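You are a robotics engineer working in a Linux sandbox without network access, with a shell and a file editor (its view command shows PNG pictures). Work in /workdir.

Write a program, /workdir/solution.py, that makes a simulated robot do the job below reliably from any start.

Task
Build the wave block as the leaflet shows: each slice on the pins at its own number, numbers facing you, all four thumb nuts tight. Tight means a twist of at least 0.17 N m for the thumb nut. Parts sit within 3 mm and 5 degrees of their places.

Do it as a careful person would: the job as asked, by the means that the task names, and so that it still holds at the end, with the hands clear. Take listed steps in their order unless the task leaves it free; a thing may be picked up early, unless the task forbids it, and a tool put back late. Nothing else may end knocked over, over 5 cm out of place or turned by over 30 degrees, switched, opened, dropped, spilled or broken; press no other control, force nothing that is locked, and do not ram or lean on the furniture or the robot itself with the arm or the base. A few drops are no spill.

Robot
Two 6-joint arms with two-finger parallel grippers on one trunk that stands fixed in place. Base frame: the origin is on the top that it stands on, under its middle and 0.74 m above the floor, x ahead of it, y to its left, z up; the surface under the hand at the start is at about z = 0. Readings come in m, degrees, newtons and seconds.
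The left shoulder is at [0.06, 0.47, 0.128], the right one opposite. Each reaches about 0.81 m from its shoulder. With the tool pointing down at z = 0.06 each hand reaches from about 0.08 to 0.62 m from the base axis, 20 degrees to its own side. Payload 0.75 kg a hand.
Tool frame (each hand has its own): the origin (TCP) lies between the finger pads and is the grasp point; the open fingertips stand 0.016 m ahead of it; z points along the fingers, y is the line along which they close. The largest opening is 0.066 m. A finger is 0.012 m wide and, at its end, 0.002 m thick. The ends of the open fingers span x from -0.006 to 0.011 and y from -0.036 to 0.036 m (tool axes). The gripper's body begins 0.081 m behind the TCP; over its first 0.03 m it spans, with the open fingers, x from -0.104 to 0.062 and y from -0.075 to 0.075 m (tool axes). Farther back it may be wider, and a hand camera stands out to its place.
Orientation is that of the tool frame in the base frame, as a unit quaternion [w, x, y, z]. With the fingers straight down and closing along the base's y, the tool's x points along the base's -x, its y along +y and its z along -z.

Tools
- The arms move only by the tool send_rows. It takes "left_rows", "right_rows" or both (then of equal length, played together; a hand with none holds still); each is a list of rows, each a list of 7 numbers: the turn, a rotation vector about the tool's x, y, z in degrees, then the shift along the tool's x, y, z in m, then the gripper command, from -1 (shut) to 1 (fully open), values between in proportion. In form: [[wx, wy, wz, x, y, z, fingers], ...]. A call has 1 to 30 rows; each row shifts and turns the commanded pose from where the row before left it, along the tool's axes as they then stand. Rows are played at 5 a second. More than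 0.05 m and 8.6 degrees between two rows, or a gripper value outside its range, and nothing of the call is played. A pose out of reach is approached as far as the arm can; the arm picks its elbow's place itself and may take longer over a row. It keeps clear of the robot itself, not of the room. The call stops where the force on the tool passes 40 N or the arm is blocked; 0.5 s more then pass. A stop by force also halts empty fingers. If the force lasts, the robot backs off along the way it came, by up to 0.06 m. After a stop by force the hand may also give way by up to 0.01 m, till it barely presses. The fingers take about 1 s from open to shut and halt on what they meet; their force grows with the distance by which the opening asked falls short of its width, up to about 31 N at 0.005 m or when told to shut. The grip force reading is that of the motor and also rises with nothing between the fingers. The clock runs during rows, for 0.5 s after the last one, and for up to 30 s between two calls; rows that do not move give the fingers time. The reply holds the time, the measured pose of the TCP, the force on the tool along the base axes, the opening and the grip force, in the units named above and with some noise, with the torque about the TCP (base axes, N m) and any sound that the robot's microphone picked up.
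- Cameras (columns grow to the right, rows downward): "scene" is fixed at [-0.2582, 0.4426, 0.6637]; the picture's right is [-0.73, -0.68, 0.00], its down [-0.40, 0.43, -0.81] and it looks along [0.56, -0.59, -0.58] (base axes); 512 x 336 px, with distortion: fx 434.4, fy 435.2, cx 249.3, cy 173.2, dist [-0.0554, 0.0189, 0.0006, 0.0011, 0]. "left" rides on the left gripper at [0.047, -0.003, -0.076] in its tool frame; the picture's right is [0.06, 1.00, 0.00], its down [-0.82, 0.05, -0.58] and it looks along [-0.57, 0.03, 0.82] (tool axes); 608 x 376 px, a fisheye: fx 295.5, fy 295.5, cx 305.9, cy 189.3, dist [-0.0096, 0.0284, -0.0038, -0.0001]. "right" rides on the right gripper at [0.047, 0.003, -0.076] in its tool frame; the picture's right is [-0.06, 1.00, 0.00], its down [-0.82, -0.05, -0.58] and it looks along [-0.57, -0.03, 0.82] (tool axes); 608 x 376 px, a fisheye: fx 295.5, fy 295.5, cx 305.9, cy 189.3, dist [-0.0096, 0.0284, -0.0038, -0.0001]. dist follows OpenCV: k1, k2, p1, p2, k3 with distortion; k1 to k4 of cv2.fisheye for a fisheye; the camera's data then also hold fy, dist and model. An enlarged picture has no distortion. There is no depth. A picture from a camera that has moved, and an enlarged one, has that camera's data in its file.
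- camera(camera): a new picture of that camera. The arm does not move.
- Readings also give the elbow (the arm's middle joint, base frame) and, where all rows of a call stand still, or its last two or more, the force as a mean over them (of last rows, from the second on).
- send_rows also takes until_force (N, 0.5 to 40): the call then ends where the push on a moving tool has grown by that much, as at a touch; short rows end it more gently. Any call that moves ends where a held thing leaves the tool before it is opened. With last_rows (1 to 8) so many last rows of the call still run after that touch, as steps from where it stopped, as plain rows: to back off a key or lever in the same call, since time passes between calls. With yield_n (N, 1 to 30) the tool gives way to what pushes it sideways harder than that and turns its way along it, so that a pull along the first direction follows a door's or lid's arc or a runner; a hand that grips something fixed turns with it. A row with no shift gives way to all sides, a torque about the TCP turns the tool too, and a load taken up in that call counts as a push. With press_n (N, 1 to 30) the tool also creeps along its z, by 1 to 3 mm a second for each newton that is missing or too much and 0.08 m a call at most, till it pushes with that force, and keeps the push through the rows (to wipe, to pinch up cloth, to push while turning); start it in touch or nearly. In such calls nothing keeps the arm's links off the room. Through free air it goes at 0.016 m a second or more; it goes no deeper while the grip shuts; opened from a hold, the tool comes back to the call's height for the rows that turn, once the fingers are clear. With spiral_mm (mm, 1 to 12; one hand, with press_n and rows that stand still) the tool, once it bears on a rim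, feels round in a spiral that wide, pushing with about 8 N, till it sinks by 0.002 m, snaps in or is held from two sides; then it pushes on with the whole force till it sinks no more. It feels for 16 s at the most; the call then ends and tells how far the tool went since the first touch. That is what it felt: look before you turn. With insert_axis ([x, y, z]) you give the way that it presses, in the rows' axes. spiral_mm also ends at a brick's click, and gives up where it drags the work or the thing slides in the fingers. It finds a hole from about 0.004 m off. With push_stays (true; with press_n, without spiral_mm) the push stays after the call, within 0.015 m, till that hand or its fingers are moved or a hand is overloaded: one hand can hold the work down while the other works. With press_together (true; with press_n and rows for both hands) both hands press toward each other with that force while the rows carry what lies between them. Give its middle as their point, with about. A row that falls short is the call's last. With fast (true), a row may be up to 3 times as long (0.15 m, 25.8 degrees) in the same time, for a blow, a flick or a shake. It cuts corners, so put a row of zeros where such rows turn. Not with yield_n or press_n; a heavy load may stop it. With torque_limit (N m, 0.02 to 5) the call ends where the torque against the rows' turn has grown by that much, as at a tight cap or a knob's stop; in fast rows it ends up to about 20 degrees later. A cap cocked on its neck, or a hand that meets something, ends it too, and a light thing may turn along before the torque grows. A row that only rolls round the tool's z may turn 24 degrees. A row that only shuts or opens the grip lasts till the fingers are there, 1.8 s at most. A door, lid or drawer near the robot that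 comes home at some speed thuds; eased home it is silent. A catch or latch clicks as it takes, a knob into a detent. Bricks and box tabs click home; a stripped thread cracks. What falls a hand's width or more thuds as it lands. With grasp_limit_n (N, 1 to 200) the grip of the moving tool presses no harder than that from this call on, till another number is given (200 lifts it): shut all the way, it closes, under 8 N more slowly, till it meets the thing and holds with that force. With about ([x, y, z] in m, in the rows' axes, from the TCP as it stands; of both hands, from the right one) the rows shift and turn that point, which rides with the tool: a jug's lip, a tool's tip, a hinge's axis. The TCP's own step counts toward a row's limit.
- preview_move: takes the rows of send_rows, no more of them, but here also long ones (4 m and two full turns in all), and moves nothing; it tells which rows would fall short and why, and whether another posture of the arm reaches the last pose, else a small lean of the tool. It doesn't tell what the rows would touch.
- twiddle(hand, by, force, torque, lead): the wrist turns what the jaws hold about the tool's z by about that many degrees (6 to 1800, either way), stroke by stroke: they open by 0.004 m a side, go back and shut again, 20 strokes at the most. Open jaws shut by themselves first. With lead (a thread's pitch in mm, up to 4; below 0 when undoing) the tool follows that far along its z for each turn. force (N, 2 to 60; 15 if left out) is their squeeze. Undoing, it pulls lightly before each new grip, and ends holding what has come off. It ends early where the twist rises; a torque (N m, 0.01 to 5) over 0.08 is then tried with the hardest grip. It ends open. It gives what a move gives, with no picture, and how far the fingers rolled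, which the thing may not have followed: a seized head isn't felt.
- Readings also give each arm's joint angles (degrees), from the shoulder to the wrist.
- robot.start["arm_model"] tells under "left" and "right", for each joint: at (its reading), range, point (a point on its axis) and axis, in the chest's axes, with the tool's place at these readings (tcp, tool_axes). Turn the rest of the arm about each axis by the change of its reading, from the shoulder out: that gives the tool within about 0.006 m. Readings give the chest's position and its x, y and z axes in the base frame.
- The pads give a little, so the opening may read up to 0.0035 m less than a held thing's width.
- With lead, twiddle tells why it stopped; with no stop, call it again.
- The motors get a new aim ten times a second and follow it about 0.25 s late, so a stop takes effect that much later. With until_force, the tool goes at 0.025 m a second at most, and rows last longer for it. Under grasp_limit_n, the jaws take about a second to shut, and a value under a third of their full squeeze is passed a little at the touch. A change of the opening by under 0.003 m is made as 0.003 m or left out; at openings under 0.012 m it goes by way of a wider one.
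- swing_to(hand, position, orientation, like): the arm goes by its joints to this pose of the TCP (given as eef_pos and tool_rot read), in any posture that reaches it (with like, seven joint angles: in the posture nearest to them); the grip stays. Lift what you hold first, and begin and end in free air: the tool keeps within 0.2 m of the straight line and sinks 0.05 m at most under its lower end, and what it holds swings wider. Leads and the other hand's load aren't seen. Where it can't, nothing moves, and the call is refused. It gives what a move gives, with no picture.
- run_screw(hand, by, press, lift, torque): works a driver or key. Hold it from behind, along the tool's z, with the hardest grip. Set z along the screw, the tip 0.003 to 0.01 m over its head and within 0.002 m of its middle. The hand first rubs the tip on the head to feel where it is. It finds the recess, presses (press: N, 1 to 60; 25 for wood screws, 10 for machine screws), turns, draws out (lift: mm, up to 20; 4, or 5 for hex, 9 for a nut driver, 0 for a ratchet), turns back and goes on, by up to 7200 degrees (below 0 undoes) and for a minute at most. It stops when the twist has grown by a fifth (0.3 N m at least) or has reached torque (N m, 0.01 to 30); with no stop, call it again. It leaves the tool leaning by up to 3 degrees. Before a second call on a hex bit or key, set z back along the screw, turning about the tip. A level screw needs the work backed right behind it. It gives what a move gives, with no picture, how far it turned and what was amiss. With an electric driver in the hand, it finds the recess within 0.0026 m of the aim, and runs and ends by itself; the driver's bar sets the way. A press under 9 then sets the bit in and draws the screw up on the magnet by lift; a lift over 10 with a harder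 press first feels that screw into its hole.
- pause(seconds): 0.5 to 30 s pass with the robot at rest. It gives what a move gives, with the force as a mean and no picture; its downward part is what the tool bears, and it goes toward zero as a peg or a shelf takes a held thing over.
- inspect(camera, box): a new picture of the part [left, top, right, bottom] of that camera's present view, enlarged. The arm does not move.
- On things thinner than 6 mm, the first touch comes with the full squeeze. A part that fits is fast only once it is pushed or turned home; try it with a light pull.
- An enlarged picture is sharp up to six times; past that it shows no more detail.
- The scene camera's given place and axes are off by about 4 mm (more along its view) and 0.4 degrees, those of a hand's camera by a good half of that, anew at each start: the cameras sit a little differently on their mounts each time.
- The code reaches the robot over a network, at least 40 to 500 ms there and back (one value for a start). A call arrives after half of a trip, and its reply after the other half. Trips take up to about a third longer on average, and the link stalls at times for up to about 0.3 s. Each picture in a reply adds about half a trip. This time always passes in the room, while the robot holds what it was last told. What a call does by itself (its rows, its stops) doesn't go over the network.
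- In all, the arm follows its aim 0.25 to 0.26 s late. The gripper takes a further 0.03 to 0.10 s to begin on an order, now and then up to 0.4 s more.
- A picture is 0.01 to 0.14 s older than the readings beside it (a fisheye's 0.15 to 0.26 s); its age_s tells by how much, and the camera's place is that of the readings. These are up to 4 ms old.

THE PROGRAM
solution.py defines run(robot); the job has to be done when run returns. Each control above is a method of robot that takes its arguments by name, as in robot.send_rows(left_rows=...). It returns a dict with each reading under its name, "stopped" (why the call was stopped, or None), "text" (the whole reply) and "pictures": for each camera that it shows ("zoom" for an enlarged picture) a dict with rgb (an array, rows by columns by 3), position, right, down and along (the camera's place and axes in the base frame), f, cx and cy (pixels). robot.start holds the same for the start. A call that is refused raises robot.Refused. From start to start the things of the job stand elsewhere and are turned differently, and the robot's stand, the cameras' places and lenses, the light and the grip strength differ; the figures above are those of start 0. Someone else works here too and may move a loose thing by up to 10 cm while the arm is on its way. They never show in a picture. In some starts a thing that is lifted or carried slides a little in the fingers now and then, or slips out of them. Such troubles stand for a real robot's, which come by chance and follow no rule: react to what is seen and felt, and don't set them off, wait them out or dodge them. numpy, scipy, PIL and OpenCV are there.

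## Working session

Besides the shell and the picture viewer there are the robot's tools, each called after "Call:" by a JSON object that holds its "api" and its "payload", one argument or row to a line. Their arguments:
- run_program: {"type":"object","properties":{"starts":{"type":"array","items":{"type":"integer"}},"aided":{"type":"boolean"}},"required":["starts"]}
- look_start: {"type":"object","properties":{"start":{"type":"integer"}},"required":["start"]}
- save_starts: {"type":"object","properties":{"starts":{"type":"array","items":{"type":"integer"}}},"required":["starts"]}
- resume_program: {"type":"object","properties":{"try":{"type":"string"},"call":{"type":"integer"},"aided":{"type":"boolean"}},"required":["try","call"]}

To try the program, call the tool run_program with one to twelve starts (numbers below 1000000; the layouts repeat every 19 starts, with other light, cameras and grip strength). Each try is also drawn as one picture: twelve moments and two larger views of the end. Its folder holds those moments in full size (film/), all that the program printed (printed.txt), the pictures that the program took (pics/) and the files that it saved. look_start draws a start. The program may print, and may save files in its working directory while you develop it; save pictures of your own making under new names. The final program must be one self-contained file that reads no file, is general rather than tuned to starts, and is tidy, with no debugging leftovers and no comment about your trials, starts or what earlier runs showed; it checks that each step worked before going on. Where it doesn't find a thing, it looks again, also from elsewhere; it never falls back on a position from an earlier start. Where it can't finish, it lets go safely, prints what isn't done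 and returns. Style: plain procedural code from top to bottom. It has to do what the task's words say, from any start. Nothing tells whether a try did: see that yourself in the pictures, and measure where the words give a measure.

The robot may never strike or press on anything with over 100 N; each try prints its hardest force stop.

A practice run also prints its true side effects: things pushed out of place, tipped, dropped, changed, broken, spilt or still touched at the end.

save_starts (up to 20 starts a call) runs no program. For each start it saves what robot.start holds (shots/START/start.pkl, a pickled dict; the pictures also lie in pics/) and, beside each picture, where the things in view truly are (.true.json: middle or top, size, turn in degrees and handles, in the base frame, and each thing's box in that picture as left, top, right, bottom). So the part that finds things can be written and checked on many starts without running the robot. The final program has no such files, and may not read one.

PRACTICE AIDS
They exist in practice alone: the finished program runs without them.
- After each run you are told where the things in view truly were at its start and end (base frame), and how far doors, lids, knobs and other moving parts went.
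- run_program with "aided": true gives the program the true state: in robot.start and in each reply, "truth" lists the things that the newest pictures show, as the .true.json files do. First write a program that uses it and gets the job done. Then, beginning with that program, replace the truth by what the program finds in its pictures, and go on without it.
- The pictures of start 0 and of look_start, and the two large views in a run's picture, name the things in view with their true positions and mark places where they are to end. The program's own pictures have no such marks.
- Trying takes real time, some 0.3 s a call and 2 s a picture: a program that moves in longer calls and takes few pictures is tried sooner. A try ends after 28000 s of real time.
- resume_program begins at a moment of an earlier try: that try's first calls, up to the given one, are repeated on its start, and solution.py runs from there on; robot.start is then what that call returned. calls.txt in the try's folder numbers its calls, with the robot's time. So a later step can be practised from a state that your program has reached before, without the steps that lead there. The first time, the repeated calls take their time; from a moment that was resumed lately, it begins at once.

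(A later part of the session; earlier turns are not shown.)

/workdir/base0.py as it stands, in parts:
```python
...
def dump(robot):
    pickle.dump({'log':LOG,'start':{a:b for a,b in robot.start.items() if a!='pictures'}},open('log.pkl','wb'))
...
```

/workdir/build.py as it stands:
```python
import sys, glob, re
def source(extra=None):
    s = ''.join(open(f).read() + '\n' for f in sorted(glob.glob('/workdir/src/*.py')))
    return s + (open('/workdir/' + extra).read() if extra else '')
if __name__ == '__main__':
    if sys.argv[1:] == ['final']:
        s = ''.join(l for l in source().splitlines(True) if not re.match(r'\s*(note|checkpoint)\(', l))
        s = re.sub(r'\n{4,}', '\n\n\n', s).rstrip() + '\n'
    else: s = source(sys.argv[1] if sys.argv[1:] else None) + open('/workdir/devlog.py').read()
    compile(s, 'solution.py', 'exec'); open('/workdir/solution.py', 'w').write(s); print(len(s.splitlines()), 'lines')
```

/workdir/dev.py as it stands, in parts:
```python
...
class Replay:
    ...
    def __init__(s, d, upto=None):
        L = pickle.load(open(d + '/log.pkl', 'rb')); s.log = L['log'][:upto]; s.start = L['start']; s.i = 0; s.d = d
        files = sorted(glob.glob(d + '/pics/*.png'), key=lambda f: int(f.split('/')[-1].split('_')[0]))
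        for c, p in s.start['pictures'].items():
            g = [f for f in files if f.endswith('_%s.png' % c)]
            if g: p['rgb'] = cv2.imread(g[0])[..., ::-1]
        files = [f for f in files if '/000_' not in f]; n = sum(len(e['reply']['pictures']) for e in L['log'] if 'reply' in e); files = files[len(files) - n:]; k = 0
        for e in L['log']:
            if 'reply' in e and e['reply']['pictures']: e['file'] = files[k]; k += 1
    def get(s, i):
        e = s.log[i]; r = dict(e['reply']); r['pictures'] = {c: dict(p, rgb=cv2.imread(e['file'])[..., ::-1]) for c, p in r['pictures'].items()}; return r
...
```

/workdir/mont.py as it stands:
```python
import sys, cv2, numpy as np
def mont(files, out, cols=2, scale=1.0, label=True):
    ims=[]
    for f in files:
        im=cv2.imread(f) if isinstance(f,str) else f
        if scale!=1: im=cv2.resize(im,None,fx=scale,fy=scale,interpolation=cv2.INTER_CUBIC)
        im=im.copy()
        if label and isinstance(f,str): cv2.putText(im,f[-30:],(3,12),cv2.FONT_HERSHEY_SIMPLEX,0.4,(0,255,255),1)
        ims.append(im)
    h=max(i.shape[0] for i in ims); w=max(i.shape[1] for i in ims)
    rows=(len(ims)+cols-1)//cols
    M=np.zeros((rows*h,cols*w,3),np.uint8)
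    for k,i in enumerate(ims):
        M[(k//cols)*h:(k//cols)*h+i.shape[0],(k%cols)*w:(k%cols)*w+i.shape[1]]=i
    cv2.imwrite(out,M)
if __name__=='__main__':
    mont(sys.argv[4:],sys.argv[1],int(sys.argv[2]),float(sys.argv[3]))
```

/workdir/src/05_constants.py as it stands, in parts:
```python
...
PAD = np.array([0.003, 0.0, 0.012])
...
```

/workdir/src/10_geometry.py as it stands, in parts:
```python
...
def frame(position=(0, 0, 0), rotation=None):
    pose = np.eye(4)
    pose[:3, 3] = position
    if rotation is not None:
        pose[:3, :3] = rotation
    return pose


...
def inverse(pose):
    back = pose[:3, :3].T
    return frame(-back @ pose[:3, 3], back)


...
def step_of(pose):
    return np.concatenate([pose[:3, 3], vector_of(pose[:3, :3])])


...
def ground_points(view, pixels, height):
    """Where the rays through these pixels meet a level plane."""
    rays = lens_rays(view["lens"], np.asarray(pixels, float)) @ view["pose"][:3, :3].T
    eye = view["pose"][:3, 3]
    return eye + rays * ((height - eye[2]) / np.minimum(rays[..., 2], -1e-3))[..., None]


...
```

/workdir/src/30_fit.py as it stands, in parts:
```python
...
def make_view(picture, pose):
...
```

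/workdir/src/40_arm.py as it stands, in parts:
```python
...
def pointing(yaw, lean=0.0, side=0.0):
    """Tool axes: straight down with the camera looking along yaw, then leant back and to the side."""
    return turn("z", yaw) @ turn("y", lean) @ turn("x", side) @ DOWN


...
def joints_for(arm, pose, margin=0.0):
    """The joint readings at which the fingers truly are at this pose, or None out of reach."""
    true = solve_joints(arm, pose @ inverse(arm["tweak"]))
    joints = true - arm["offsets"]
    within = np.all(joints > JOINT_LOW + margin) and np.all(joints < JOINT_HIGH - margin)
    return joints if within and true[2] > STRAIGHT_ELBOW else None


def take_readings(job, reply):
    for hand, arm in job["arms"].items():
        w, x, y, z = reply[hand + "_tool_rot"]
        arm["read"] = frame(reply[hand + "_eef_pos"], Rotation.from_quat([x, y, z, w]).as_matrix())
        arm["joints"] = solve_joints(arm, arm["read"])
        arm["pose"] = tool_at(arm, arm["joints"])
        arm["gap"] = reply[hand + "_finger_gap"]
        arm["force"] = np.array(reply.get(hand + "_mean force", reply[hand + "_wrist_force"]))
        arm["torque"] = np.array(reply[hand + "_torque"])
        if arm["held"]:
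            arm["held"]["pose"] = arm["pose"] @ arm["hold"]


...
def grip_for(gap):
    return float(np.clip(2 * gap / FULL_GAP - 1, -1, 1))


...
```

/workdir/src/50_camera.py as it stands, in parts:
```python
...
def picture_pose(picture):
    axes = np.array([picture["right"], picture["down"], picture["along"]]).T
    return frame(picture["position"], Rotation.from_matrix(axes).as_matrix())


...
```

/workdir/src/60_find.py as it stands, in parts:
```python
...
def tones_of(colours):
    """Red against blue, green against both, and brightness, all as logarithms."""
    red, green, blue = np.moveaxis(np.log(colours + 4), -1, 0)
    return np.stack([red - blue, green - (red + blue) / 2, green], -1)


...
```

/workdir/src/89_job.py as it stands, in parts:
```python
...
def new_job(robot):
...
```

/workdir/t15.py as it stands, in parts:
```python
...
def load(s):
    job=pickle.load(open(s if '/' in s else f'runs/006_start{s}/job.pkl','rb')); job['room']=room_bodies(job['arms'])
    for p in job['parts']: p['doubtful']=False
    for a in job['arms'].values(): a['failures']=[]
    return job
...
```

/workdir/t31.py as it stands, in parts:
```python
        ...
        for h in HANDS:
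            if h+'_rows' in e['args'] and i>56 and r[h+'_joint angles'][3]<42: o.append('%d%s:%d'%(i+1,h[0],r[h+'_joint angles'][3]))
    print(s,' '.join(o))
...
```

```bash
cd /workdir; ls runs; grep -v settle runs/015_start0/notes.txt | head -90; cat t29.py
```

```text
002_start2
003_start10
003_start2
003_start7
004_start11
004_start7
004_start8
005_start2
006_start0
006_start1
006_start13
006_start17
006_start18
006_start3
006_start5
006_start8
007_start1
008_start1
009_start5
010_start0
010_start11
010_start18
010_start2
010_start4
010_start5
010_start6
010_start9
011_start0
012_start0
013_start0
014_start0
015_start0
[0] plan a nut [0.09 0.01] cost 9.01 table [0.12 0.1 ] [('left', 40, 24)]
[3]   refit a nut [-0.12 -2.57  0.58] 0.04 0.72 82 81
[6]   refit a nut [ 0.11 -0.31  1.28] -0.19 0.84 75 78
[9] gripped a nut left 22.60 24.00 [-0.01 -0.22 -0.16 -0.21 -0.11  0.23]
[11]   hold [-0.06  0.12 -0.19 -0.11  0.15  0.  ] 0.84 57 [0 0 0]
[13] put a nut [-0.05 -1.37  1.38] [0.5 1.6 8.3]
[14] plan a nut [0.12 0.1 ] cost 0.45 seat [0.19 0.  ] [('left', 0, 24)]
[16]   refit a nut [ 0.25 -1.57  0.52] 0.01 0.83 82 82
[16]   refit a nut [0.57 1.02 0.01] -0.17 0.73 82 82
[20]   refit a nut [ 0.4  -0.02 -0.08] -0.31 0.71 82 82
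[21] gripped a nut left 22.70 24.00 [-1.07  0.36 -0.83 -0.09  0.03  0.14]
[21] nut left stroke 135 [-74.76  30.27  78.23   3.45  72.35 -79.17]
[24]   hold [ 0.11  0.03  0.5  -0.02 -0.01 -0.  ] 0.78 60 [0 0 0]
[24]   plate [ 0.48  0.76 -0.86  0.24  0.13 -0.03] 0.60 381
[25]   off [ -0.85  -0.74 -16.75   0.42  -0.03   0.13]
[26]   off [ -0.22   0.94 -11.53  -0.16   0.1    0.11]
[27]   enter [-0.43  0.5  -2.5  15.6 ]
[28]   spiral 798.00 tool went since the first touch: [-0.0018, -0.0002, -0.0009] chest position
[32]   hold [ 0.02 -0.99  4.02 -0.29  0.03 -0.01] 0.87 55 [0 0 0]
[32]   pulled [-0.7  -0.83  3.92] [ 2.58  1.08 -3.87] [0.63 0.13 3.  ] [ -1.5   3.  -11.4] 0.02
[35]   hold [-0.19 -1.21 -1.53 -0.67 -0.01  0.  ] 0.74 56 [0 0 0]
[35]   plate [ 0.56  0.68 -0.52  0.09  0.03 -0.12] 0.58 276
[36]   off [ 0.73 -0.52 -7.38 -0.76  0.02  0.11]
[37]   off [ 0.82 -0.55 -7.36 -0.29  0.23 -0.02]
[38]   enter [ -1.23   4.6  -21.3    0.8 ]
[39]   spiral 832.30 tool went since the first touch: [-0.0003, 0.0, -0.0017] chest position: [-
[43]   hold [ 0.51 -0.14  3.1   1.15  0.26 -0.01] 0.77 58 [0 0 0]
[43]   pulled [ 0.26 -0.17  2.86] [-0.45 -0.   -1.83] [-0.38 -1.23  3.77] [  1.    1.6 -18.7] 0.02
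[46]   hold [-0.74 -2.13 -5.61  0.91 -0.04 -0.02] 0.76 57 [0 0 0]
[46]   plate [ 0.39  1.27 -0.68  0.19  0.09  0.03] 0.62 289
[47]   off [ 1.82 -0.42 -9.56 -0.75  0.4   0.11]
[48]   off [ 1.91 -0.43 -9.67 -0.63  0.39  0.21]
[49]   enter [  0.84  -1.1  -13.9    1.8 ]
[50]   spiral 866.60 tool went since the first touch: [-0.0012, -0.0002, -0.0001] chest position
[52] FAILED a nut [(0.0074, [0.204, 0.014, 0.074])]
[52] checkpoint failed
[55] LOST a nut [0.2  0.01 0.05] [0] 0
[62]   again a nut 0.00 0 [0. 0. 0.]
[62]   again a nut 0.79 2 [ 0.08  0.39 -0.91]
[62] search_again [0.2  0.01] 3 []
[62] checkpoint again
[62] plan a nut [ 0.14 -0.34] cost 1.37 seat [0.19 0.  ] [('right', 0, 24)]
[65]   refit a nut [-1.2   0.03 -0.22] 0.08 0.54 82 82
[69]   refit a nut [-0.8  -0.32 -0.92] 0.16 0.65 82 82
[71] gripped a nut right 21.30 24.00 [ 0.09  0.98 -0.54 -0.28 -0.08 -0.24]
[71] nut right stroke 135 [ 74.54  31.26  75.73  -0.45  72.24 -74.54]
[76]   hold [ 0.37  0.28 -1.64 -0.96  0.73  0.  ] 0.81 55 [0 0 0]
[76]   plate [-0.4   0.29  0.09  0.29  0.01  0.09] 0.52 167
[77]   off [  1.98  -1.11 -22.19   0.56  -0.05   0.28]
[78]   off [  1.41  -1.2  -20.75   1.    -0.17   0.14]
[79]   enter [ 7.61 -0.2  -4.6  20.5 ]
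[80]   spiral 928.10 tool went since the first touch: [-0.0031, -0.0044, -0.0004] chest position
[84]   hold [ 0.04  0.01  5.59  1.58 -0.94 -0.01] 0.80 54 [0 0 0]
[84]   pulled [-1.35  2.74 12.59] [-2.23  5.4  -0.64] [-3.97  1.36 14.52] [-1.7 -6.1 -3.6] 0.02
[87]   hold [-0.29 -0.33  0.24 -0.04  0.01  0.  ] 0.79 55 [0 0 0]
[87]   plate [-0.21  0.28 -0.56  0.26  0.1   0.19] 0.48 152
[88]   off [ -5.53   1.52 -20.47   0.1   -0.7   -0.47]
[89]   off [ -4.94   0.89 -20.23   0.46  -0.67  -0.1 ]
[90] stopped: stopped in row 6 (right hand): the force on the tool passed its limit at 43 N (the readings are from after the stop); the commanded pose is now the me
[90]   enter [11.85  0.3   1.1   4.2 ]
[93]   hold [-0.09 -0.22  0.93 -0.18 -0.06  0.  ] 0.84 54 [0 0 0]
[93]   plate [-0.27  0.71 -0.19  0.13  0.01  0.44] 0.50 153
[94]   off [ -0.62  -0.49 -21.13   0.55  -0.33   0.04]
[95]   off [ -0.68  -0.46 -21.23   0.69  -0.25   0.04]
[96]   enter [12.68 -2.8  -6.8  34.5 ]
[97]   spiral 962.20 tool went since the first touch: [0.0061, -0.0058, -0.0002] chest position:
[101]   hold [ 0.07  0.03  0.45  0.92  0.07 -0.  ] 0.76 54 [0 0 0]
[101]   pulled [-3.26 -3.43  3.55] [-11.91   2.73  -0.58] [-5.94 -1.7  20.43] [-0.9 -4.2 -4. ] 0.02
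[103] FAILED a nut [(0.0213, [0.199, -0.0, 0.081])]
[103] checkpoint failed
[106]   hold [-0.35 -0.89  2.55  7.48 -4.47  0.05] 0.62 53 [ 0  0 -7]
[108] put a nut [-2.78  4.63  3.42] [-14.4  -4.   17.3]
[109] plan a nut [ 0.13 -0.34] cost 0.96 seat [0.19 0.  ] [('right', 0, 24)]
[111]   refit a nut [1.18 1.56 0.02] 0.03 0.56 82 82
[115]   refit a nut [-0.76 -0.03 -0.5 ] 0.35 0.61 82 82
[117] gripped a nut right 21.30 24.00 [-0.21  0.17  0.82 -0.1   0.29  0.15]
[117] nut right stroke 135 [ 74.54  31.26  75.73  -0.45  72.24 -74.54]
[124]   hold [-0.61 -0.65 -0.12 -6.76  3.79  0.01] 0.71 57 [0 0 7]
[124]   plate [-0.39  0.42 -0.54  0.12  0.18  0.43] 0.50 161
[125]   off [ -1.08  -1.46 -23.76   1.06   0.08   0.45]
[126]   off [ -1.78  -1.87 -22.43   1.28  -0.35   0.1 ]
[127]   enter [10.25  0.4  -4.5  23.4 ]
[128]   spiral 1025.60 tool went since the first touch: [-0.0003, -0.0002, -0.0003] chest position
[132]   hold [ 1.05  1.14  3.62  8.46 -5.09 -0.03] 0.71 55 [-0.01  0.   -7.  ]
[132]   pulled [ 4.98 -4.7   3.19] [-3.83 -1.19 -1.19] [-3.   -0.76 17.37] [ 1.   3.3 -0.6] 0.02
[135]   hold [-0.46 -0.42  0.81  3.09 -1.11  0.01] 0.61 56 [0 0 0]
[135]   plate [-0.42 -0.56 -0.22 -0.21  0.08  0.12] 0.56 163
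[136]   off [ 13.53   0.2  -18.68  -0.49   0.87   0.08]
[137]   off [ 11.42  -0.08 -14.7    0.04   0.73   0.83]
[138]   enter [ -0.33   6.9  -11.1   27.6 ]
exec(open('dev.py').read())
L=pickle.load(open(sys.argv[1]+'/log.pkl','rb')); a,b=int(sys.argv[2]),int(sys.argv[3])
for i in range(a-1,b):
    e=L['log'][i]; r=e.get('reply',{})
    if 'left_eef_pos' in r: print(i+1,r['t'],[k[:-5]+str(len(v)) for k,v in e['args'].items() if 'rows' in k],*[str(np.array(r[h+'_eef_pos'])*1000)+str(np.array(r[h+'_wrist_force']))+'%.1f'%(r[h+'_finger_gap']*1000) for h in HANDS])
```

```bash
cd /workdir; cat > t33.py <<'E'
exec(open('dev.py').read())
L=pickle.load(open(sys.argv[1]+'/log.pkl','rb')); a,b=int(sys.argv[2]),int(sys.argv[3]); h=sys.argv[4]
for i in range(a-1,b):
    e=L['log'][i]; r=e.get('reply',{})
    if 'left_eef_pos' in r and h+'_rows' in e['args']:
        rows=np.array(e['args'][h+'_rows']); s=rows.sum(0)
        print(i+1,r['t'],len(rows),'cmd',s[:3].round(1),(s[3:6]*1000).round(1),'g%.2f'%rows[-1,6],{k:v for k,v in e['args'].items() if 'rows' not in k and 'axis' not in k},'->',np.array(r[h+'_eef_pos'])*1000,np.array(r[h+'_wrist_force']),np.array(r[h+'_torque']),'%.1f'%(r[h+'_finger_gap']*1000),r[h+'_grasp_force'], (r['stopped'] or '')[:30])
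    else: print(i+1,e['call'])
E
python3 t33.py runs/015_start0 22 52 left; ls runs/015_start0/pics | head -30
```

```text
22 774.2 28 cmd [ -0.2   0.3 -95.7] [ -83.3   23.5 -306.7] g-1.00 {} -> [186.7  42.1 325. ] [ -3.9  11.6 -10.3] [-0.17 -0.05 -0.04] 22.7 30.9 
23 777.4 13 cmd [-0.4 -0.4  3.3] [  8.9 -36.3 244.5] g-1.00 {} -> [197.4   7.2  84.2] [ 1.7 -1.9  2. ] [0.23 0.09 0.06] 22.7 30.9 
24 camera
25 779.0 3 cmd [ 0.5 -0.4  0.2] [-0.8 -4.5  4.1] g-1.00 {} -> [198.7   4.2  78.2] [-1.2  3.6  1.3] [-0.08  0.02  0.02] 22.7 31.0 
26 780.0 2 cmd [-0.8  0.1 -0.1] [2.3 2.9 7.4] g-1.00 {} -> [198.1   5.8  73. ] [ 1.7 -2.3  2.5] [0.21 0.08 0.02] 22.7 30.8 
27 781.2 3 cmd [ 0.1  0.1 -0.1] [ 0.1 -0.5  8.5] g-1.00 {} -> [197.6   4.3  69.6] [ 0.5 -2.5 15.6] [0.31 0.1  0.03] 22.7 30.9 
28 798.0 3 cmd [0. 0. 0.] [0. 0. 0.] g-1.00 {'press_n': 6, 'spiral_mm': 3.0} -> [195.8   4.1  68.8] [-2.7  7.9  8.5] [-0.21  0.08  0.05] 21.3 31.0 
29 798.9 1 cmd [-1.4  0.3  0.1] [ 1.4  2.5 13.7] g-1.00 {} -> [195.9   4.1  68.3] [-3.1 10.1 17.6] [0.13 0.02 0.02] 21.4 30.9 
30 802.1 13 cmd [  0.   0. 135.] [0. 0. 0.] g-1.00 {} -> [199.7   5.8  64.5] [-0.1  5.4 16.8] [0.21 0.12 0.06] 21.3 31.4 
31 803.2 2 cmd [-2.  -1.  -1.7] [  2.9   6.6 -27.1] g-1.00 {} -> [199.7   5.7  64.4] [ -1.5   3.  -11.4] [-0.33 -0.11 -0.08] 21.3 30.8 
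32 camera
33 804.9 4 cmd [ 0.1  0.2 -0.3] [ 0.5  0.4 -8.2] g-1.00 {} -> [200.    5.6  65.3] [ -0.1   1.9 -18.4] [-0.35 -0.06 -0.02] 21.3 30.9 
34 811.1 28 cmd [   1.8   -0.6 -133.4] [ 2.2 -3.5 -8. ] g-1.00 {} -> [195.6   4.5  66.3] [  4.2 -17.5 -17.6] [ 0.07  0.04 -0.11] 21.3 31.2 
35 camera
36 812.6 3 cmd [0.3 0.7 0.1] [-0.9  1.9 -0.6] g-1.00 {} -> [195.6   4.6  66.3] [  5.5 -25.9 -11.4] [ 0.16 -0.04 -0.06] 21.3 31.4 
37 813.6 2 cmd [ 0.4  0.  -0. ] [-0.3  0.   0.3] g-1.00 {} -> [195.5   4.7  66.2] [  4.9 -25.   -7.9] [ 0.26  0.03 -0.08] 21.3 31.1 
38 814.7 2 cmd [-0.8 -0.1  0.2] [ 0.6  0.8 14. ] g-1.00 {} -> [195.5   4.8  66.2] [  4.6 -21.3   0.8] [ 0.32  0.1  -0.04] 21.3 31.1 
39 832.3 3 cmd [0. 0. 0.] [0. 0. 0.] g-1.00 {'press_n': 6, 'spiral_mm': 3.0} -> [195.5   4.4  64.4] [ 1.2 -1.4  4.3] [0.2  0.14 0.02] 21.3 31.4 
40 833.1 1 cmd [-1.4  0.2  0.1] [ 1.3  3.  13.5] g-1.00 {} -> [195.5   4.4  64.5] [ 0.   3.6 15.5] [0.1  0.07 0.02] 21.3 30.2 
41 836.4 13 cmd [  0.   0. 135.] [0. 0. 0.] g-1.00 {} -> [200.2   6.8  62.7] [ 3.6  6.3 13.6] [0.14 0.19 0.11] 21.3 30.9 
42 837.4 2 cmd [-2.5 -1.1 -1.2] [  3.1   7.6 -29.3] g-1.00 {} -> [200.1   6.7  62.6] [  1.    1.6 -18.7] [-0.23 -0.11 -0.03] 21.3 31.0 
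43 camera
44 839.1 4 cmd [ 0.1  0.2 -0.1] [ 0.3  0.5 -8.4] g-1.00 {} -> [200.6   7.3  65.4] [  2.1  -2.3 -18.5] [-0.27  0.   -0.02] 21.3 30.8 
45 845.3 28 cmd [   1.1    2.8 -131.3] [ 0.3 -5.2 -2.9] g-1.00 {} -> [192.    4.6  71.3] [  0.5  -2.6 -16.6] [-0.24  0.03 -0.15] 20.6 31.4 
46 camera
47 846.9 3 cmd [ 1.2 -1.7 -0.2] [-0.   1.8 -8.6] g-1.00 {} -> [191.8   4.5  71.3] [  5.7 -21.6 -10. ] [ 0.04  0.2  -0.09] 20.6 31.1 
48 847.9 2 cmd [ 0.4 -0.2 -0.2] [-3.5  0.8  1.3] g-1.00 {} -> [191.7   4.5  71.4] [  2.8 -20.3 -11.4] [ 0.06  0.07 -0.03] 20.6 31.3 
49 849.2 3 cmd [-0.4  0.   0.1] [ 1.1  0.5 14.1] g-1.00 {} -> [187.1   4.5  71.2] [ -1.1 -13.9   1.8] [ 0.09  0.18 -0.03] 15.8 31.0 
50 866.6 3 cmd [0. 0. 0.] [0. 0. 0.] g-1.00 {'press_n': 6, 'spiral_mm': 3.0} -> [185.9   3.9  71.3] [ 0.7  2.2 -2.9] [-0.55  0.01 -0.1 ] 15.0 31.4 
51 867.5 1 cmd [-1.4  0.2  0.2] [ 1.9  2.9 13.3] g-1.00 {} -> [185.9   3.9  71.3] [ 0.2  3.  10.8] [-0.61  0.02 -0.05] 14.9 31.0 
52 870.7 13 cmd [  0.   0. 135.] [0. 0. 0.] g-1.00 {} -> [208.3  15.   71.6] [10.6 14.9 12.5] [-0.09  0.03  0.1 ] 7.4 31.1 
512_right.json
512_right.png
515_left.json
515_left.png
518_left.json
518_left.png
523_left.json
523_left.png
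528_left.json
528_left.png
532_left.json
532_left.png
537_left.json
537_left.png
545_left.json
545_left.png
548_left.json
548_left.png
557_left.json
557_left.png
560_left.json
560_left.png
568_left.json
568_left.png
569_scene.json
569_scene.png
572_left.json
572_left.png
574_left.json
574_left.png
```

```bash
cd /workdir; grep -v settle runs/015_start0/notes.txt | sed -n 90,170p | cut -c1-220
```

```text
[138]   enter [ -0.33   6.9  -11.1   27.6 ]
[139]   spiral 1060.30 tool went since the first touch: [0.0015, -0.005, 0.0002] chest position: [
[143]   hold [-4.   -7.66  4.87  8.54 -3.62  0.12] 0.37 50 [0.01 0.01 7.  ]
[143]   pulled [-12.36   2.27   3.49] [-15.79   5.42  -5.17] [-8.19 -3.11  2.93] [-0.9 -5.  -3.5] 0.02
[146]   hold [-4.21 -7.88  4.68  7.12 -3.71  0.07] 0.39 51 [0.01 0.01 7.  ]
[146]   plate [-0.16 -0.5  -0.24 -0.31  0.04 -0.  ] 0.47 157
[147]   off [ -0.53   0.22 -18.16  -0.15   0.05  -0.28]
[148]   off [ -0.5    0.3  -17.8    0.38  -0.21  -0.26]
[149]   enter [ 9.07 -3.    3.2  28.7 ]
[150]   spiral 1094.40 tool went since the first touch: [0.0109, -0.001, -0.0002] chest position: 
[154]   hold [ 0.54 -1.05 -1.9  -7.85  3.91 -0.02] 0.31 52 [0.01 0.01 7.  ]
[154]   pulled [ 3.63 -3.67  1.85] [ 8.72 -4.2   1.82] [17.25 -4.92 19.16] [-0.9 -2.9 -3.8] 0.02
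[154] checkpoint threaded
[158]   back [ 0.59 -1.65 -3.83] -0.12
[159] stopped: stopped in row 13 (right hand): the torque grew by the amount asked; the commanded pose is now the measured one
[159]   stroke 42.10 0.00 [10.35 -6.74 -3.52] -0.04
[163]   back [-0.1  -0.17 -2.38] 0.19
[166]   back [-1.4  -0.66 -1.77] 0.21
[167]   stroke 58.29 0.00 [10.9  -3.66  0.83] 0.03
[168] stopped: stopped in row 4 (right hand): the force on the tool passed its limit at 61 N (the readings are from after the stop); the commanded pose is now the me
[169] stopped: stopped in row 5 (right hand): the force on the tool passed its limit at 54 N (the readings are from after the stop); the commanded pose is now the me
[170]   back [18.85 -0.57  4.84] 0.51
[172]   plate [-1.21 -0.07  2.14  0.14  0.26  0.07] 0.57 123
[172]   seated a nut [ 1.07  0.67  2.57  1.54 -0.62  0.49] 0.59 76
[172] checkpoint nut0
[172] plan a nut [ 0.18 -0.46] cost 9.65 table [ 0.32 -0.04] [('right', 25, 24)]
[174]   refit a nut [-0.56  0.27  0.05] 0.00 0.66 69 69
[180] NOT PICKED a nut False
[180] plan a nut [ 0.18 -0.45] cost 12.91 table [ 0.32 -0.04] [('right', 25, 24)]
[181] NOT PICKED a nut False
[181] plan a nut [ 0.18 -0.45] cost 15.91 table [ 0.32 -0.04] [('right', 25, 24)]
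[182] NOT PICKED a nut False
[182] plan a nut [ 0.18 -0.45] cost 18.01 table [0.14 0.08] [('right', 40, 24)]
[183] NOT PICKED a nut False
[183] plan a nut [ 0.18 -0.45] cost 18.91 table [ 0.32 -0.04] [('right', 25, 24)]
[184] NOT PICKED a nut False
[184] plan a nut [ 0.18 -0.45] cost 21.01 table [0.14 0.08] [('right', 40, 24)]
[185] NOT PICKED a nut False
[185] plan a nut [ 0.18 -0.45] cost 21.91 table [ 0.32 -0.04] [('right', 25, 24)]
[186] NOT PICKED a nut False
[186] plan a nut [ 0.18 -0.45] cost 24.01 table [0.14 0.08] [('right', 40, 24)]
[187] NOT PICKED a nut False
[187] plan a nut [ 0.18 -0.45] cost 24.91 table [ 0.32 -0.04] [('right', 25, 24)]
[188] NOT PICKED a nut False
[188] plan a nut [ 0.18 -0.45] cost 27.01 table [0.14 0.08] [('right', 40, 24)]
[189] NOT PICKED a nut False
[189] plan a nut [ 0.18 -0.45] cost 27.91 table [ 0.32 -0.04] [('right', 25, 24)]
[190] NOT PICKED a nut False
[190] plan a nut [ 0.18 -0.45] cost 30.01 table [0.14 0.08] [('right', 40, 24)]
[191] NOT PICKED a nut False
[191] GAVE UP
[196] tight False
```

```bash
cd /workdir; sed -n '/^\[172\] plan/,/^\[183\] NOT/p' runs/015_start0/notes.txt | cut -c1-200; python3 t33.py runs/015_start0 168 184 right
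```

```text
[172] plan a nut [ 0.18 -0.46] cost 9.65 table [ 0.32 -0.04] [('right', 25, 24)]
[174]   refit a nut [-0.56  0.27  0.05] 0.00 0.66 69 69
[175]    settle 0 [ 1.65  0.63 10.92] 1.53
[176]    settle 1 [-0.04  0.64  9.93] 1.79
[177]    settle 2 [-0.14  0.63  9.83] 1.83
[178]    settle 3 [-0.44  0.63  9.83] 1.83
[179]    settle 4 [-0.54  0.63  9.73] 1.83
[180] NOT PICKED a nut False
[180] plan a nut [ 0.18 -0.45] cost 12.91 table [ 0.32 -0.04] [('right', 25, 24)]
[181] NOT PICKED a nut False
[181] plan a nut [ 0.18 -0.45] cost 15.91 table [ 0.32 -0.04] [('right', 25, 24)]
[182] NOT PICKED a nut False
[182] plan a nut [ 0.18 -0.45] cost 18.01 table [0.14 0.08] [('right', 40, 24)]
[183] NOT PICKED a nut False
168 1131.3 4 cmd [  0.    0.  -67.1] [0. 0. 0.] g-0.06 {} -> [224.9  14.6  71. ] [2.5 6.9 2. ] [-0.16 -0.01  0.05] 33.3 0.1 stopped in row 4 (right hand):
169 1132.8 6 cmd [ -1.3   5.2 -24.6] [21.  14.1 10. ] g-0.06 {} -> [223.6  18.5  70.8] [-0.5 -3.1 -1.3] [ 0.19 -0.04 -0.02] 30.2 0.0 stopped in row 5 (right hand):
170 1134.1 3 cmd [ -1.2   5.  -13.7] [19.7 11.5  3.4] g-0.06 {} -> [225.3   3.7  70.9] [12.6  5.6  5.3] [ 0.14  0.06 -0.07] 28.6 0.1 
171 1135.3 3 cmd [ 0.1 -1.4 -0.4] [ -6.8  -0.8 -72. ] g-0.06 {} -> [209.2   7.6 121.4] [ 0.1  0.1 -4. ] [ 0.12 -0.07 -0.01] 30.2 0.1 
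172 camera
173 1142.2 25 cmd [-17.4  26.2  79.9] [ 357.1 -348.9  139.2] g0.76 {} -> [ 190.2 -454.4   65.8] [ 0.5 -0.2  4.6] [ 0.01  0.18 -0.01] 58.2 0.0 
174 camera
175 1143.8 2 cmd [0.5 0.2 0.4] [ 9.6 -1.   9.7] g0.15 {} -> [ 187.6 -454.6   63.6] [2.3 0.  1.5] [ 0.03  0.19 -0.01] 38.2 0.2 
176 1144.8 2 cmd [0.2 0.7 0.3] [ 2.7 -0.5  2.9] g0.15 {} -> [ 185.9 -454.6   62.6] [ 1.5 -0.6  1.2] [-0.01  0.01 -0.01] 38.2 0.0 
177 1145.7 2 cmd [0.2 0.6 0.4] [ 2.7 -0.6  2.8] g0.15 {} -> [ 185.8 -454.6   62.5] [1.4 0.3 0.7] [ 0.   -0.02  0.  ] 38.2 0.1 
178 1146.9 2 cmd [0.1 0.4 0.3] [ 1.8 -0.5  1.8] g0.15 {} -> [ 185.5 -454.6   62.5] [ 1.4 -0.8  1.3] [ 0.   -0.02 -0.04] 38.2 0.1 
179 1147.9 2 cmd [ 0.1 -0.   0.3] [-0.  -0.3  0. ] g0.15 {} -> [ 185.4 -454.6   62.4] [2.4 0.4 1. ] [ 0.03 -0.03 -0.01] 38.2 0.0 
180 1148.7 3 cmd [-0.1  0.   0.2] [-11.1   0.5  28.9] g0.15 {} -> [ 185.8 -454.9   56.7] [ 1.  -0.2  3.6] [0.01 0.2  0.  ] 38.2 0.2 
181 1150.8 2 cmd [ 0.2 -0.9  0.2] [ -3.1   0.2 -42.2] g0.76 {} -> [ 201.1 -455.2   86.8] [ 0.7  0.5 -4.9] [ 0.08 -0.18 -0.03] 58.2 0.1 
182 1152.8 2 cmd [-0.3  0.8 -0.1] [4.3 0.6 3.9] g0.76 {} -> [ 200.7 -455.    87.3] [ 6.6  0.1 -1. ] [-0.05 -0.03  0.01] 58.2 0.0 
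183 1155.2 3 cmd [ 0.3 14.1 -0. ] [-15.1   0.7  -2.3] g0.76 {} -> [ 209.5 -454.1   83. ] [-6.   0.4 -1.4] [-0.05 -0.23 -0.02] 58.2 0.0 
184 1157.8 4 cmd [ -0.4 -15.5  -0. ] [15.  -1.4  1.2] g0.76 {} -> [ 201.9 -455.1   90. ] [ 6.  -0.1  0. ] [ 0.01  0.16 -0.02] 58.2 0.1 
```

```bash
cd /workdir; cat > t34.py <<'E'
exec(open('dev.py').read())
L=pickle.load(open(sys.argv[1]+'/log.pkl','rb'))
for i in map(int,sys.argv[3:]):
    r=L['log'][i-1]['reply']; h=sys.argv[2]; print(i, r[h+'_joint angles'], r[h+'_tool_rot'], [k for k in r if k not in ('pictures',) and not k.startswith(('left','right'))]); print(repr(r['text']))
E
python3 t34.py runs/015_start0 right 175 180; grep -n "^63[0-9]\|^64[0-9]" runs/015_start0/calls.txt | cut -c1-260 | head -12; cat shots/0/pics/*scene*.true.json | python3 -c "
import json,sys
for t in json.load(sys.stdin)['things']: print(t['name'],t['centre'],t.get('yaw'))"
```

```text
175 [3.9, -14.4, 0.0, 143.7, 2.0, 76.5, 2.5] [-0.223, -0.003, 0.975, 0.003] ['stopped', 'text', 't', 'chest position', 'chest axes', 'stops so far']
"_tool_rot: [-0.223, -0.003, 0.975, 0.003]\nright_wrist_force: [2.3, 0.0, 1.5]\nright_torque: [0.03, 0.19, -0.01]\nright_finger_gap: 0.0382\nright_grasp_force: 0.2\nright_joint angles: [3.9, -14.4, 0.0, 143.7, 2.0, 76.5, 2.5]\nright_elbow: [0.043, -0.4711, 0.433]\nright hand out of reach, approached as far as the arm can: row 1 (row 1: the arm would meet the robot's body; short by 0.011 m and 1.0 degrees)\nright joints allow a turn about the tool's z of: [0.0, 0.0]\nchest position: [-0.0001, 0.0, 0.1281]\nchest axes: [[1.0, 0.0, 0.0], [0.0, 1.0, 0.0], [0.0, 0.0, 1.0]]\nstops so far: 3, the hardest at 61 N"
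180 [3.9, -13.5, 0.0, 144.7, 2.0, 74.7, 3.0] [-0.224, 0.0, 0.975, 0.002] ['stopped', 'text', 't', 'chest position', 'chest axes', 'stops so far']
"\nright_tool_rot: [-0.224, 0.0, 0.975, 0.002]\nright_wrist_force: [1.0, -0.2, 3.6]\nright_torque: [0.01, 0.2, 0.0]\nright_finger_gap: 0.0382\nright_grasp_force: 0.2\nright_joint angles: [3.9, -13.5, 0.0, 144.7, 2.0, 74.7, 3.0]\nright_elbow: [0.0479, -0.471, 0.434]\nright hand out of reach, approached as far as the arm can: row 1 (row 1: the arm would meet the robot's body; short by 0.01 m and 0.0 degrees)\nright joints allow a turn about the tool's z of: [0.0, 0.0]\nchest position: [-0.0001, 0.0, 0.1281]\nchest axes: [[1.0, 0.0, 0.0], [0.0, 1.0, 0.0], [0.0, 0.0, 1.0]]\nstops so far: 3, the hardest at 61 N"
630:630 1129.3 s send_rows
631:631 1131.3 s send_rows
632:632 1132.8 s send_rows
633:633 1134.1 s send_rows
634:634 1135.3 s send_rows
635:635 1135.4 s camera
636:636 1142.2 s send_rows
637:637 1142.4 s camera
638:638 1143.8 s send_rows
639:639 1144.8 s send_rows
640:640 1145.7 s send_rows
641:641 1146.9 s send_rows
contour slice [0.249, -0.432, 0.036] -83.0
contour slice [0.174, 0.072, 0.039] -68.0
contour slice [0.448, -0.496, 0.039] -101.0
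contour slice [0.372, 0.139, 0.038] -89.0
contour slice [0.355, -0.42, 0.035] -177.0
contour slice [0.287, 0.071, 0.031] 53.0
contour slice [0.451, 0.197, 0.028] 111.0
contour slice [0.476, -0.426, 0.029] -53.0
contour slice [0.277, 0.174, 0.033] -96.0
contour slice [0.275, -0.478, 0.038] -93.0
contour slice [0.417, 0.103, 0.043] -89.0
contour slice [0.272, -0.385, 0.046] -93.0
spacer block [0.403, -0.056, 0.008] -176.0
clamp bar [0.315, -0.178, 0.008] -84.0
spacer block [0.409, -0.319, 0.008] -6.0
clamp bar [0.366, -0.149, 0.008] -89.0
```

```bash
cd /workdir; ls runs/015_start0/pics | tail -12; ls runs/015_start0 runs/015_start0/film; cat mont.py
```

```text
652_right.json
652_right.png
660_right.json
660_right.png
663_right.json
663_right.png
672_right.json
672_right.png
690_right.json
690_right.png
692_right.json
692_right.png
runs/015_start0:
calls.txt
film
film.png
job_again_62.pkl
job_failed_103.pkl
job_failed_52.pkl
job_nut0_172.pkl
job_threaded_154.pkl
log.pkl
notes.txt
pics
printed.txt
solution.py

runs/015_start0/film:
00_733s.png
01_774s.png
02_832s.png
03_832s.png
04_872s.png
05_928s.png
06_981s.png
07_1038s.png
08_1094s.png
09_1094s.png
10_1153s.png
11_1192s.png
import sys, cv2, numpy as np
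def mont(files, out, cols=2, scale=1.0, label=True):
    ims=[]
    for f in files:
        im=cv2.imread(f) if isinstance(f,str) else f
        if scale!=1: im=cv2.resize(im,None,fx=scale,fy=scale,interpolation=cv2.INTER_CUBIC)
        im=im.copy()
        if label and isinstance(f,str): cv2.putText(im,f[-30:],(3,12),cv2.FONT_HERSHEY_SIMPLEX,0.4,(0,255,255),1)
        ims.append(im)
    h=max(i.shape[0] for i in ims); w=max(i.shape[1] for i in ims)
    rows=(len(ims)+cols-1)//cols
    M=np.zeros((rows*h,cols*w,3),np.uint8)
    for k,i in enumerate(ims):
        M[(k//cols)*h:(k//cols)*h+i.shape[0],(k%cols)*w:(k%cols)*w+i.shape[1]]=i
    cv2.imwrite(out,M)
if __name__=='__main__':
    mont(sys.argv[4:],sys.argv[1],int(sys.argv[2]),float(sys.argv[3]))
```

View /workdir/runs/015_start0/film.png

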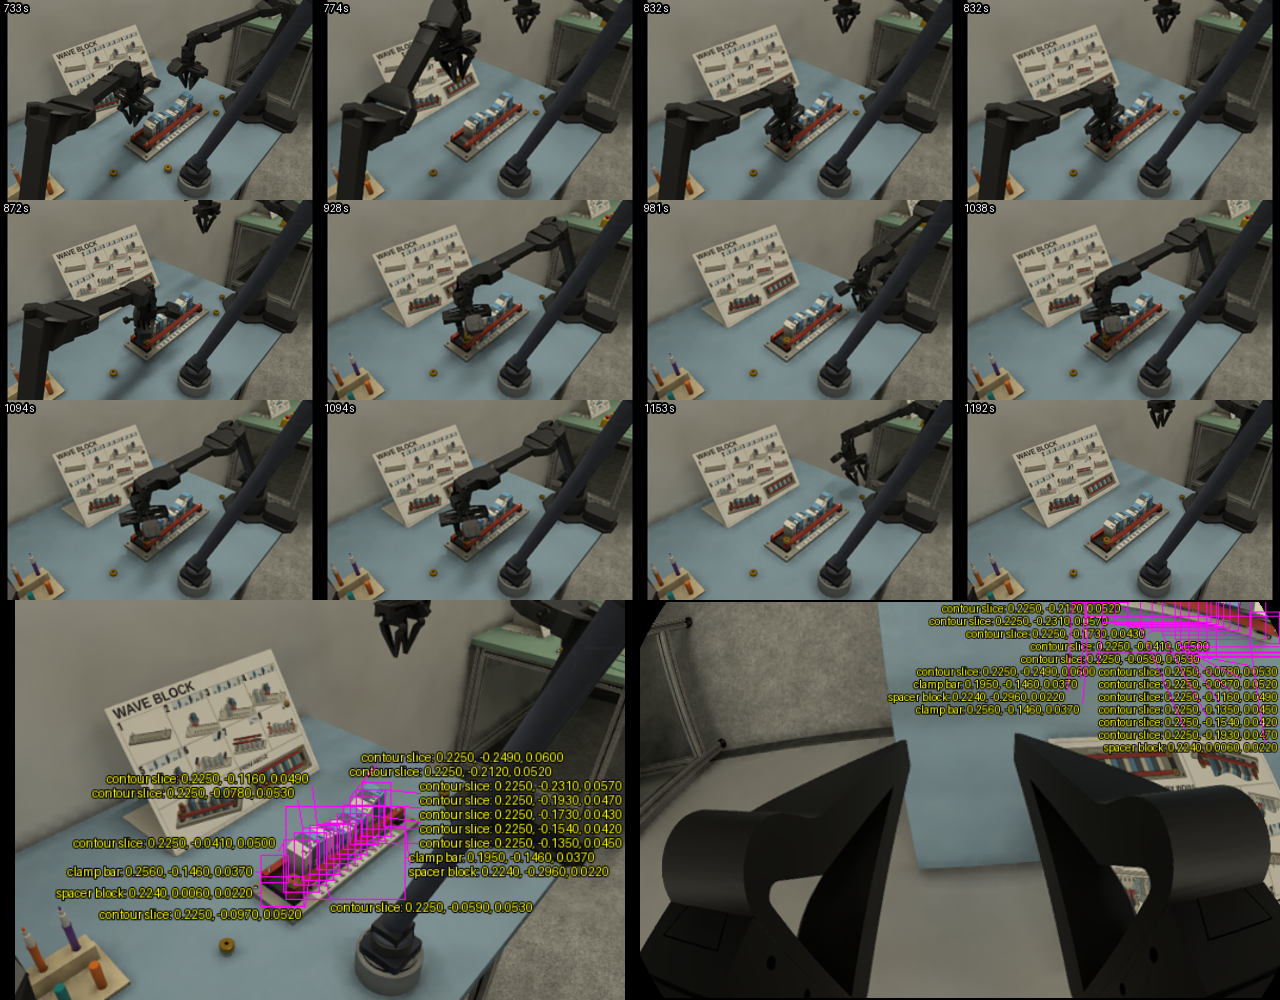

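```bash
cd /workdir; cat > x8.py <<'E'
def run(robot):
    import pickle
    job=new_job(robot); out=[]
    arm=job['arms']['right']; start=arm['read']
    def row(a,b,g):
        s=step_of(inverse(a)@b); return [*map(float,np.degrees(s[3:])),*map(float,s[:3]),g]
    def probe(tool,gap):
        g=grip_for(gap); above=frame((tool[0,3]+0.06,tool[1,3],0.2),tool[:3,:3])
        try: t=robot.preview_move(right_rows=[row(start,above,g),row(above,tool,g)])['text']
        except robot.Refused as e: t='REFUSED '+str(e)
        out.append((tool,gap,t)); return t
    print(probe(frame((0.18,-0.46,0.024),pointing(0)),0.038))
    print(probe(frame((0.30,-0.46,0.024),pointing(0)),0.038))
    for bearing in (0,45,90):
      for r in (0.11,0.125,0.14,0.16):
        x,y=0.06+r*math.cos(math.radians(bearing)),-0.47+r*math.sin(math.radians(bearing))
        for yaw in (0,60,-60,90,-90,120,-120,150):
            for lean in (0,25,-25,45):
                axes=pointing(bearing+yaw,lean)
                tool=frame(np.array([x,y,0.012])-axes@PAD,axes)
                if joints_for(arm,tool) is not None: probe(tool,0.038)
    pickle.dump(out,open('probe.pkl','wb'))
E
python3 build.py x8.py
cat > t35.py <<'E'
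exec(open('dev.py').read())
import os
for s in range(19):
    f=glob.glob(f'shots/{s}/pics/*scene.png')[0]; im=cv2.imread(f)[...,::-1].astype(np.float32)
    c=json.load(open(f[:-4]+'.json'))
    st=pickle.load(open(f'shots/{s}/start.pkl','rb')); p=st['pictures']['scene']
    v=make_view(p,picture_pose(p)); t=tones_of(v['image']); med=np.median(t[150:300,150:350].reshape(-1,3),0); t=t-med
    m=np.uint8((t[...,0]>0.9)&(t[...,1]>0.08))
    n,_,stt,cen=cv2.connectedComponentsWithStats(m)
    P=[ground_points(v,c,0.01)[:2] for c,a in zip(cen[1:],stt[1:,4]) if 12<a<160]
    P=[q for q in P if 0.02<q[0]<0.7 and -0.62<q[1]<0.4]
    print(s,[(q.round(2).tolist(),round(min(np.linalg.norm(q-[0.06,-0.47]),np.linalg.norm(q)+0.047),3)) for q in P])
E
python3 t35.py
```

```text
2231 lines
0 [([0.18, -0.46], np.float64(0.124)), ([0.14, -0.34], np.float64(0.15)), ([0.09, 0.01], np.float64(0.142)), ([0.21, 0.14], np.float64(0.3))]
1 [([0.19, 0.14], np.float64(0.282)), ([0.1, 0.03], np.float64(0.155)), ([0.06, -0.33], np.float64(0.142)), ([0.18, -0.46], np.float64(0.123))]
2 [([0.21, -0.41], np.float64(0.157)), ([0.14, -0.36], np.float64(0.137)), ([0.12, -0.01], np.float64(0.168)), ([0.13, 0.06], np.float64(0.191))]
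3 [([0.33, -0.35], np.float64(0.293)), ([0.15, -0.35], np.float64(0.155)), ([0.1, 0.01], np.float64(0.15)), ([0.04, 0.15], np.float64(0.203))]
4 []
5 []
6 []
7 [([0.21, -0.38], np.float64(0.172)), ([0.18, -0.33], np.float64(0.188)), ([0.04, -0.16], np.float64(0.209)), ([0.22, 0.09], np.float64(0.281))]
8 [([0.18, -0.48], np.float64(0.121)), ([0.18, -0.41], np.float64(0.13)), ([0.18, 0.04], np.float64(0.232)), ([0.18, 0.13], np.float64(0.267))]
9 [([0.22, -0.51], np.float64(0.162)), ([0.11, 0.03], np.float64(0.159)), ([0.15, 0.12], np.float64(0.239))]
10 [([0.25, -0.5], np.float64(0.196)), ([0.13, 0.02], np.float64(0.174)), ([0.18, 0.11], np.float64(0.255))]
11 [([0.2, -0.33], np.float64(0.199)), ([0.16, 0.01], np.float64(0.209)), ([0.17, 0.16], np.float64(0.285))]
12 [([0.2, 0.27], np.float64(0.381)), ([0.18, 0.11], np.float64(0.258)), ([0.11, -0.34], np.float64(0.137)), ([0.25, -0.5], np.float64(0.193))]
13 []
14 [([0.23, 0.11], np.float64(0.3)), ([0.07, 0.15], np.float64(0.213)), ([0.29, -0.39], np.float64(0.244)), ([0.25, -0.46], np.float64(0.192))]
15 [([0.2, -0.36], np.float64(0.177)), ([0.13, -0.26], np.float64(0.216)), ([0.2, 0.15], np.float64(0.293)), ([0.1, 0.08], np.float64(0.173))]
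16 [([0.16, 0.05], np.float64(0.216)), ([0.09, 0.08], np.float64(0.165)), ([0.07, -0.3], np.float64(0.169)), ([0.22, -0.44], np.float64(0.164))]
17 [([0.24, 0.13], np.float64(0.322)), ([0.21, 0.06], np.float64(0.268)), ([0.17, -0.31], np.float64(0.19)), ([0.06, -0.26], np.float64(0.207))]
18 [([0.24, 0.08], np.float64(0.301)), ([0.1, 0.02], np.float64(0.15)), ([0.09, -0.33], np.float64(0.149)), ([0.18, -0.35], np.float64(0.173))]
```

Call:
{"api": "run_program", "payload": {
  "starts": [0]
}}

```text
start 0: the program ran to its end; ended at 38 s after 314 calls; force stops 0; side effects: none; picture: runs/016_start0/film.png
truly, at the start (base frame, m): contour slice middle [0.249, -0.432, 0.036], turned -83.0 degrees; contour slice middle [0.174, 0.072, 0.039], turned -68.0 degrees; contour slice middle [0.448, -0.496, 0.039], turned -101.0 degrees; contour slice middle [0.372, 0.139, 0.038], turned -89.0 degrees; contour slice middle [0.355, -0.42, 0.035], turned -177.0 degrees; contour slice middle [0.287, 0.071, 0.031], turned 53.0 degrees; contour slice middle [0.451, 0.197, 0.028], turned 111.0 degrees; contour slice middle [0.476, -0.426, 0.029], turned -53.0 degrees; contour slice middle [0.277, 0.174, 0.033], turned -96.0 degrees; contour slice middle [0.275, -0.478, 0.038], turned -93.0 degrees; contour slice middle [0.417, 0.103, 0.043], turned -89.0 degrees; contour slice middle [0.272, -0.385, 0.046], turned -93.0 degrees; spacer block middle [0.403, -0.056, 0.008], turned -176.0 degrees; clamp bar middle [0.315, -0.178, 0.008], turned -84.0 degrees; spacer block middle [0.409, -0.319, 0.008], turned -6.0 degrees; clamp bar middle [0.366, -0.149, 0.008], turned -89.0 degrees
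truly, at the end (base frame, m): contour slice middle [0.249, -0.432, 0.036], turned -83.0 degrees; contour slice middle [0.174, 0.072, 0.039], turned -68.0 degrees; contour slice middle [0.448, -0.496, 0.039], turned -101.0 degrees; contour slice middle [0.372, 0.139, 0.038], turned -89.0 degrees; contour slice middle [0.355, -0.42, 0.035], turned -177.0 degrees; contour slice middle [0.287, 0.071, 0.031], turned 53.0 degrees; contour slice middle [0.451, 0.197, 0.028], turned 111.0 degrees; contour slice middle [0.476, -0.426, 0.029], turned -53.0 degrees; contour slice middle [0.277, 0.174, 0.033], turned -96.0 degrees; contour slice middle [0.275, -0.478, 0.038], turned -93.0 degrees; contour slice middle [0.417, 0.103, 0.043], turned -89.0 degrees; contour slice middle [0.272, -0.385, 0.046], turned -93.0 degrees; spacer block middle [0.403, -0.056, 0.008], turned -176.0 degrees; clamp bar middle [0.315, -0.178, 0.008], turned -84.0 degrees; spacer block middle [0.409, -0.319, 0.008], turned -6.0 degrees; clamp bar middle [0.366, -0.149, 0.008], turned -89.0 degrees
right hand would fall short: row 2 (row 2: the arm would meet the robot's body; short by 0.027 m and 0.0 degrees; no clear posture reaches the last pose from here; it does with the tool turned by [-21.0, 21.0, 0.0] degrees about the base axes)
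every row is in reach
calls 314 real 51 cpu 1
```

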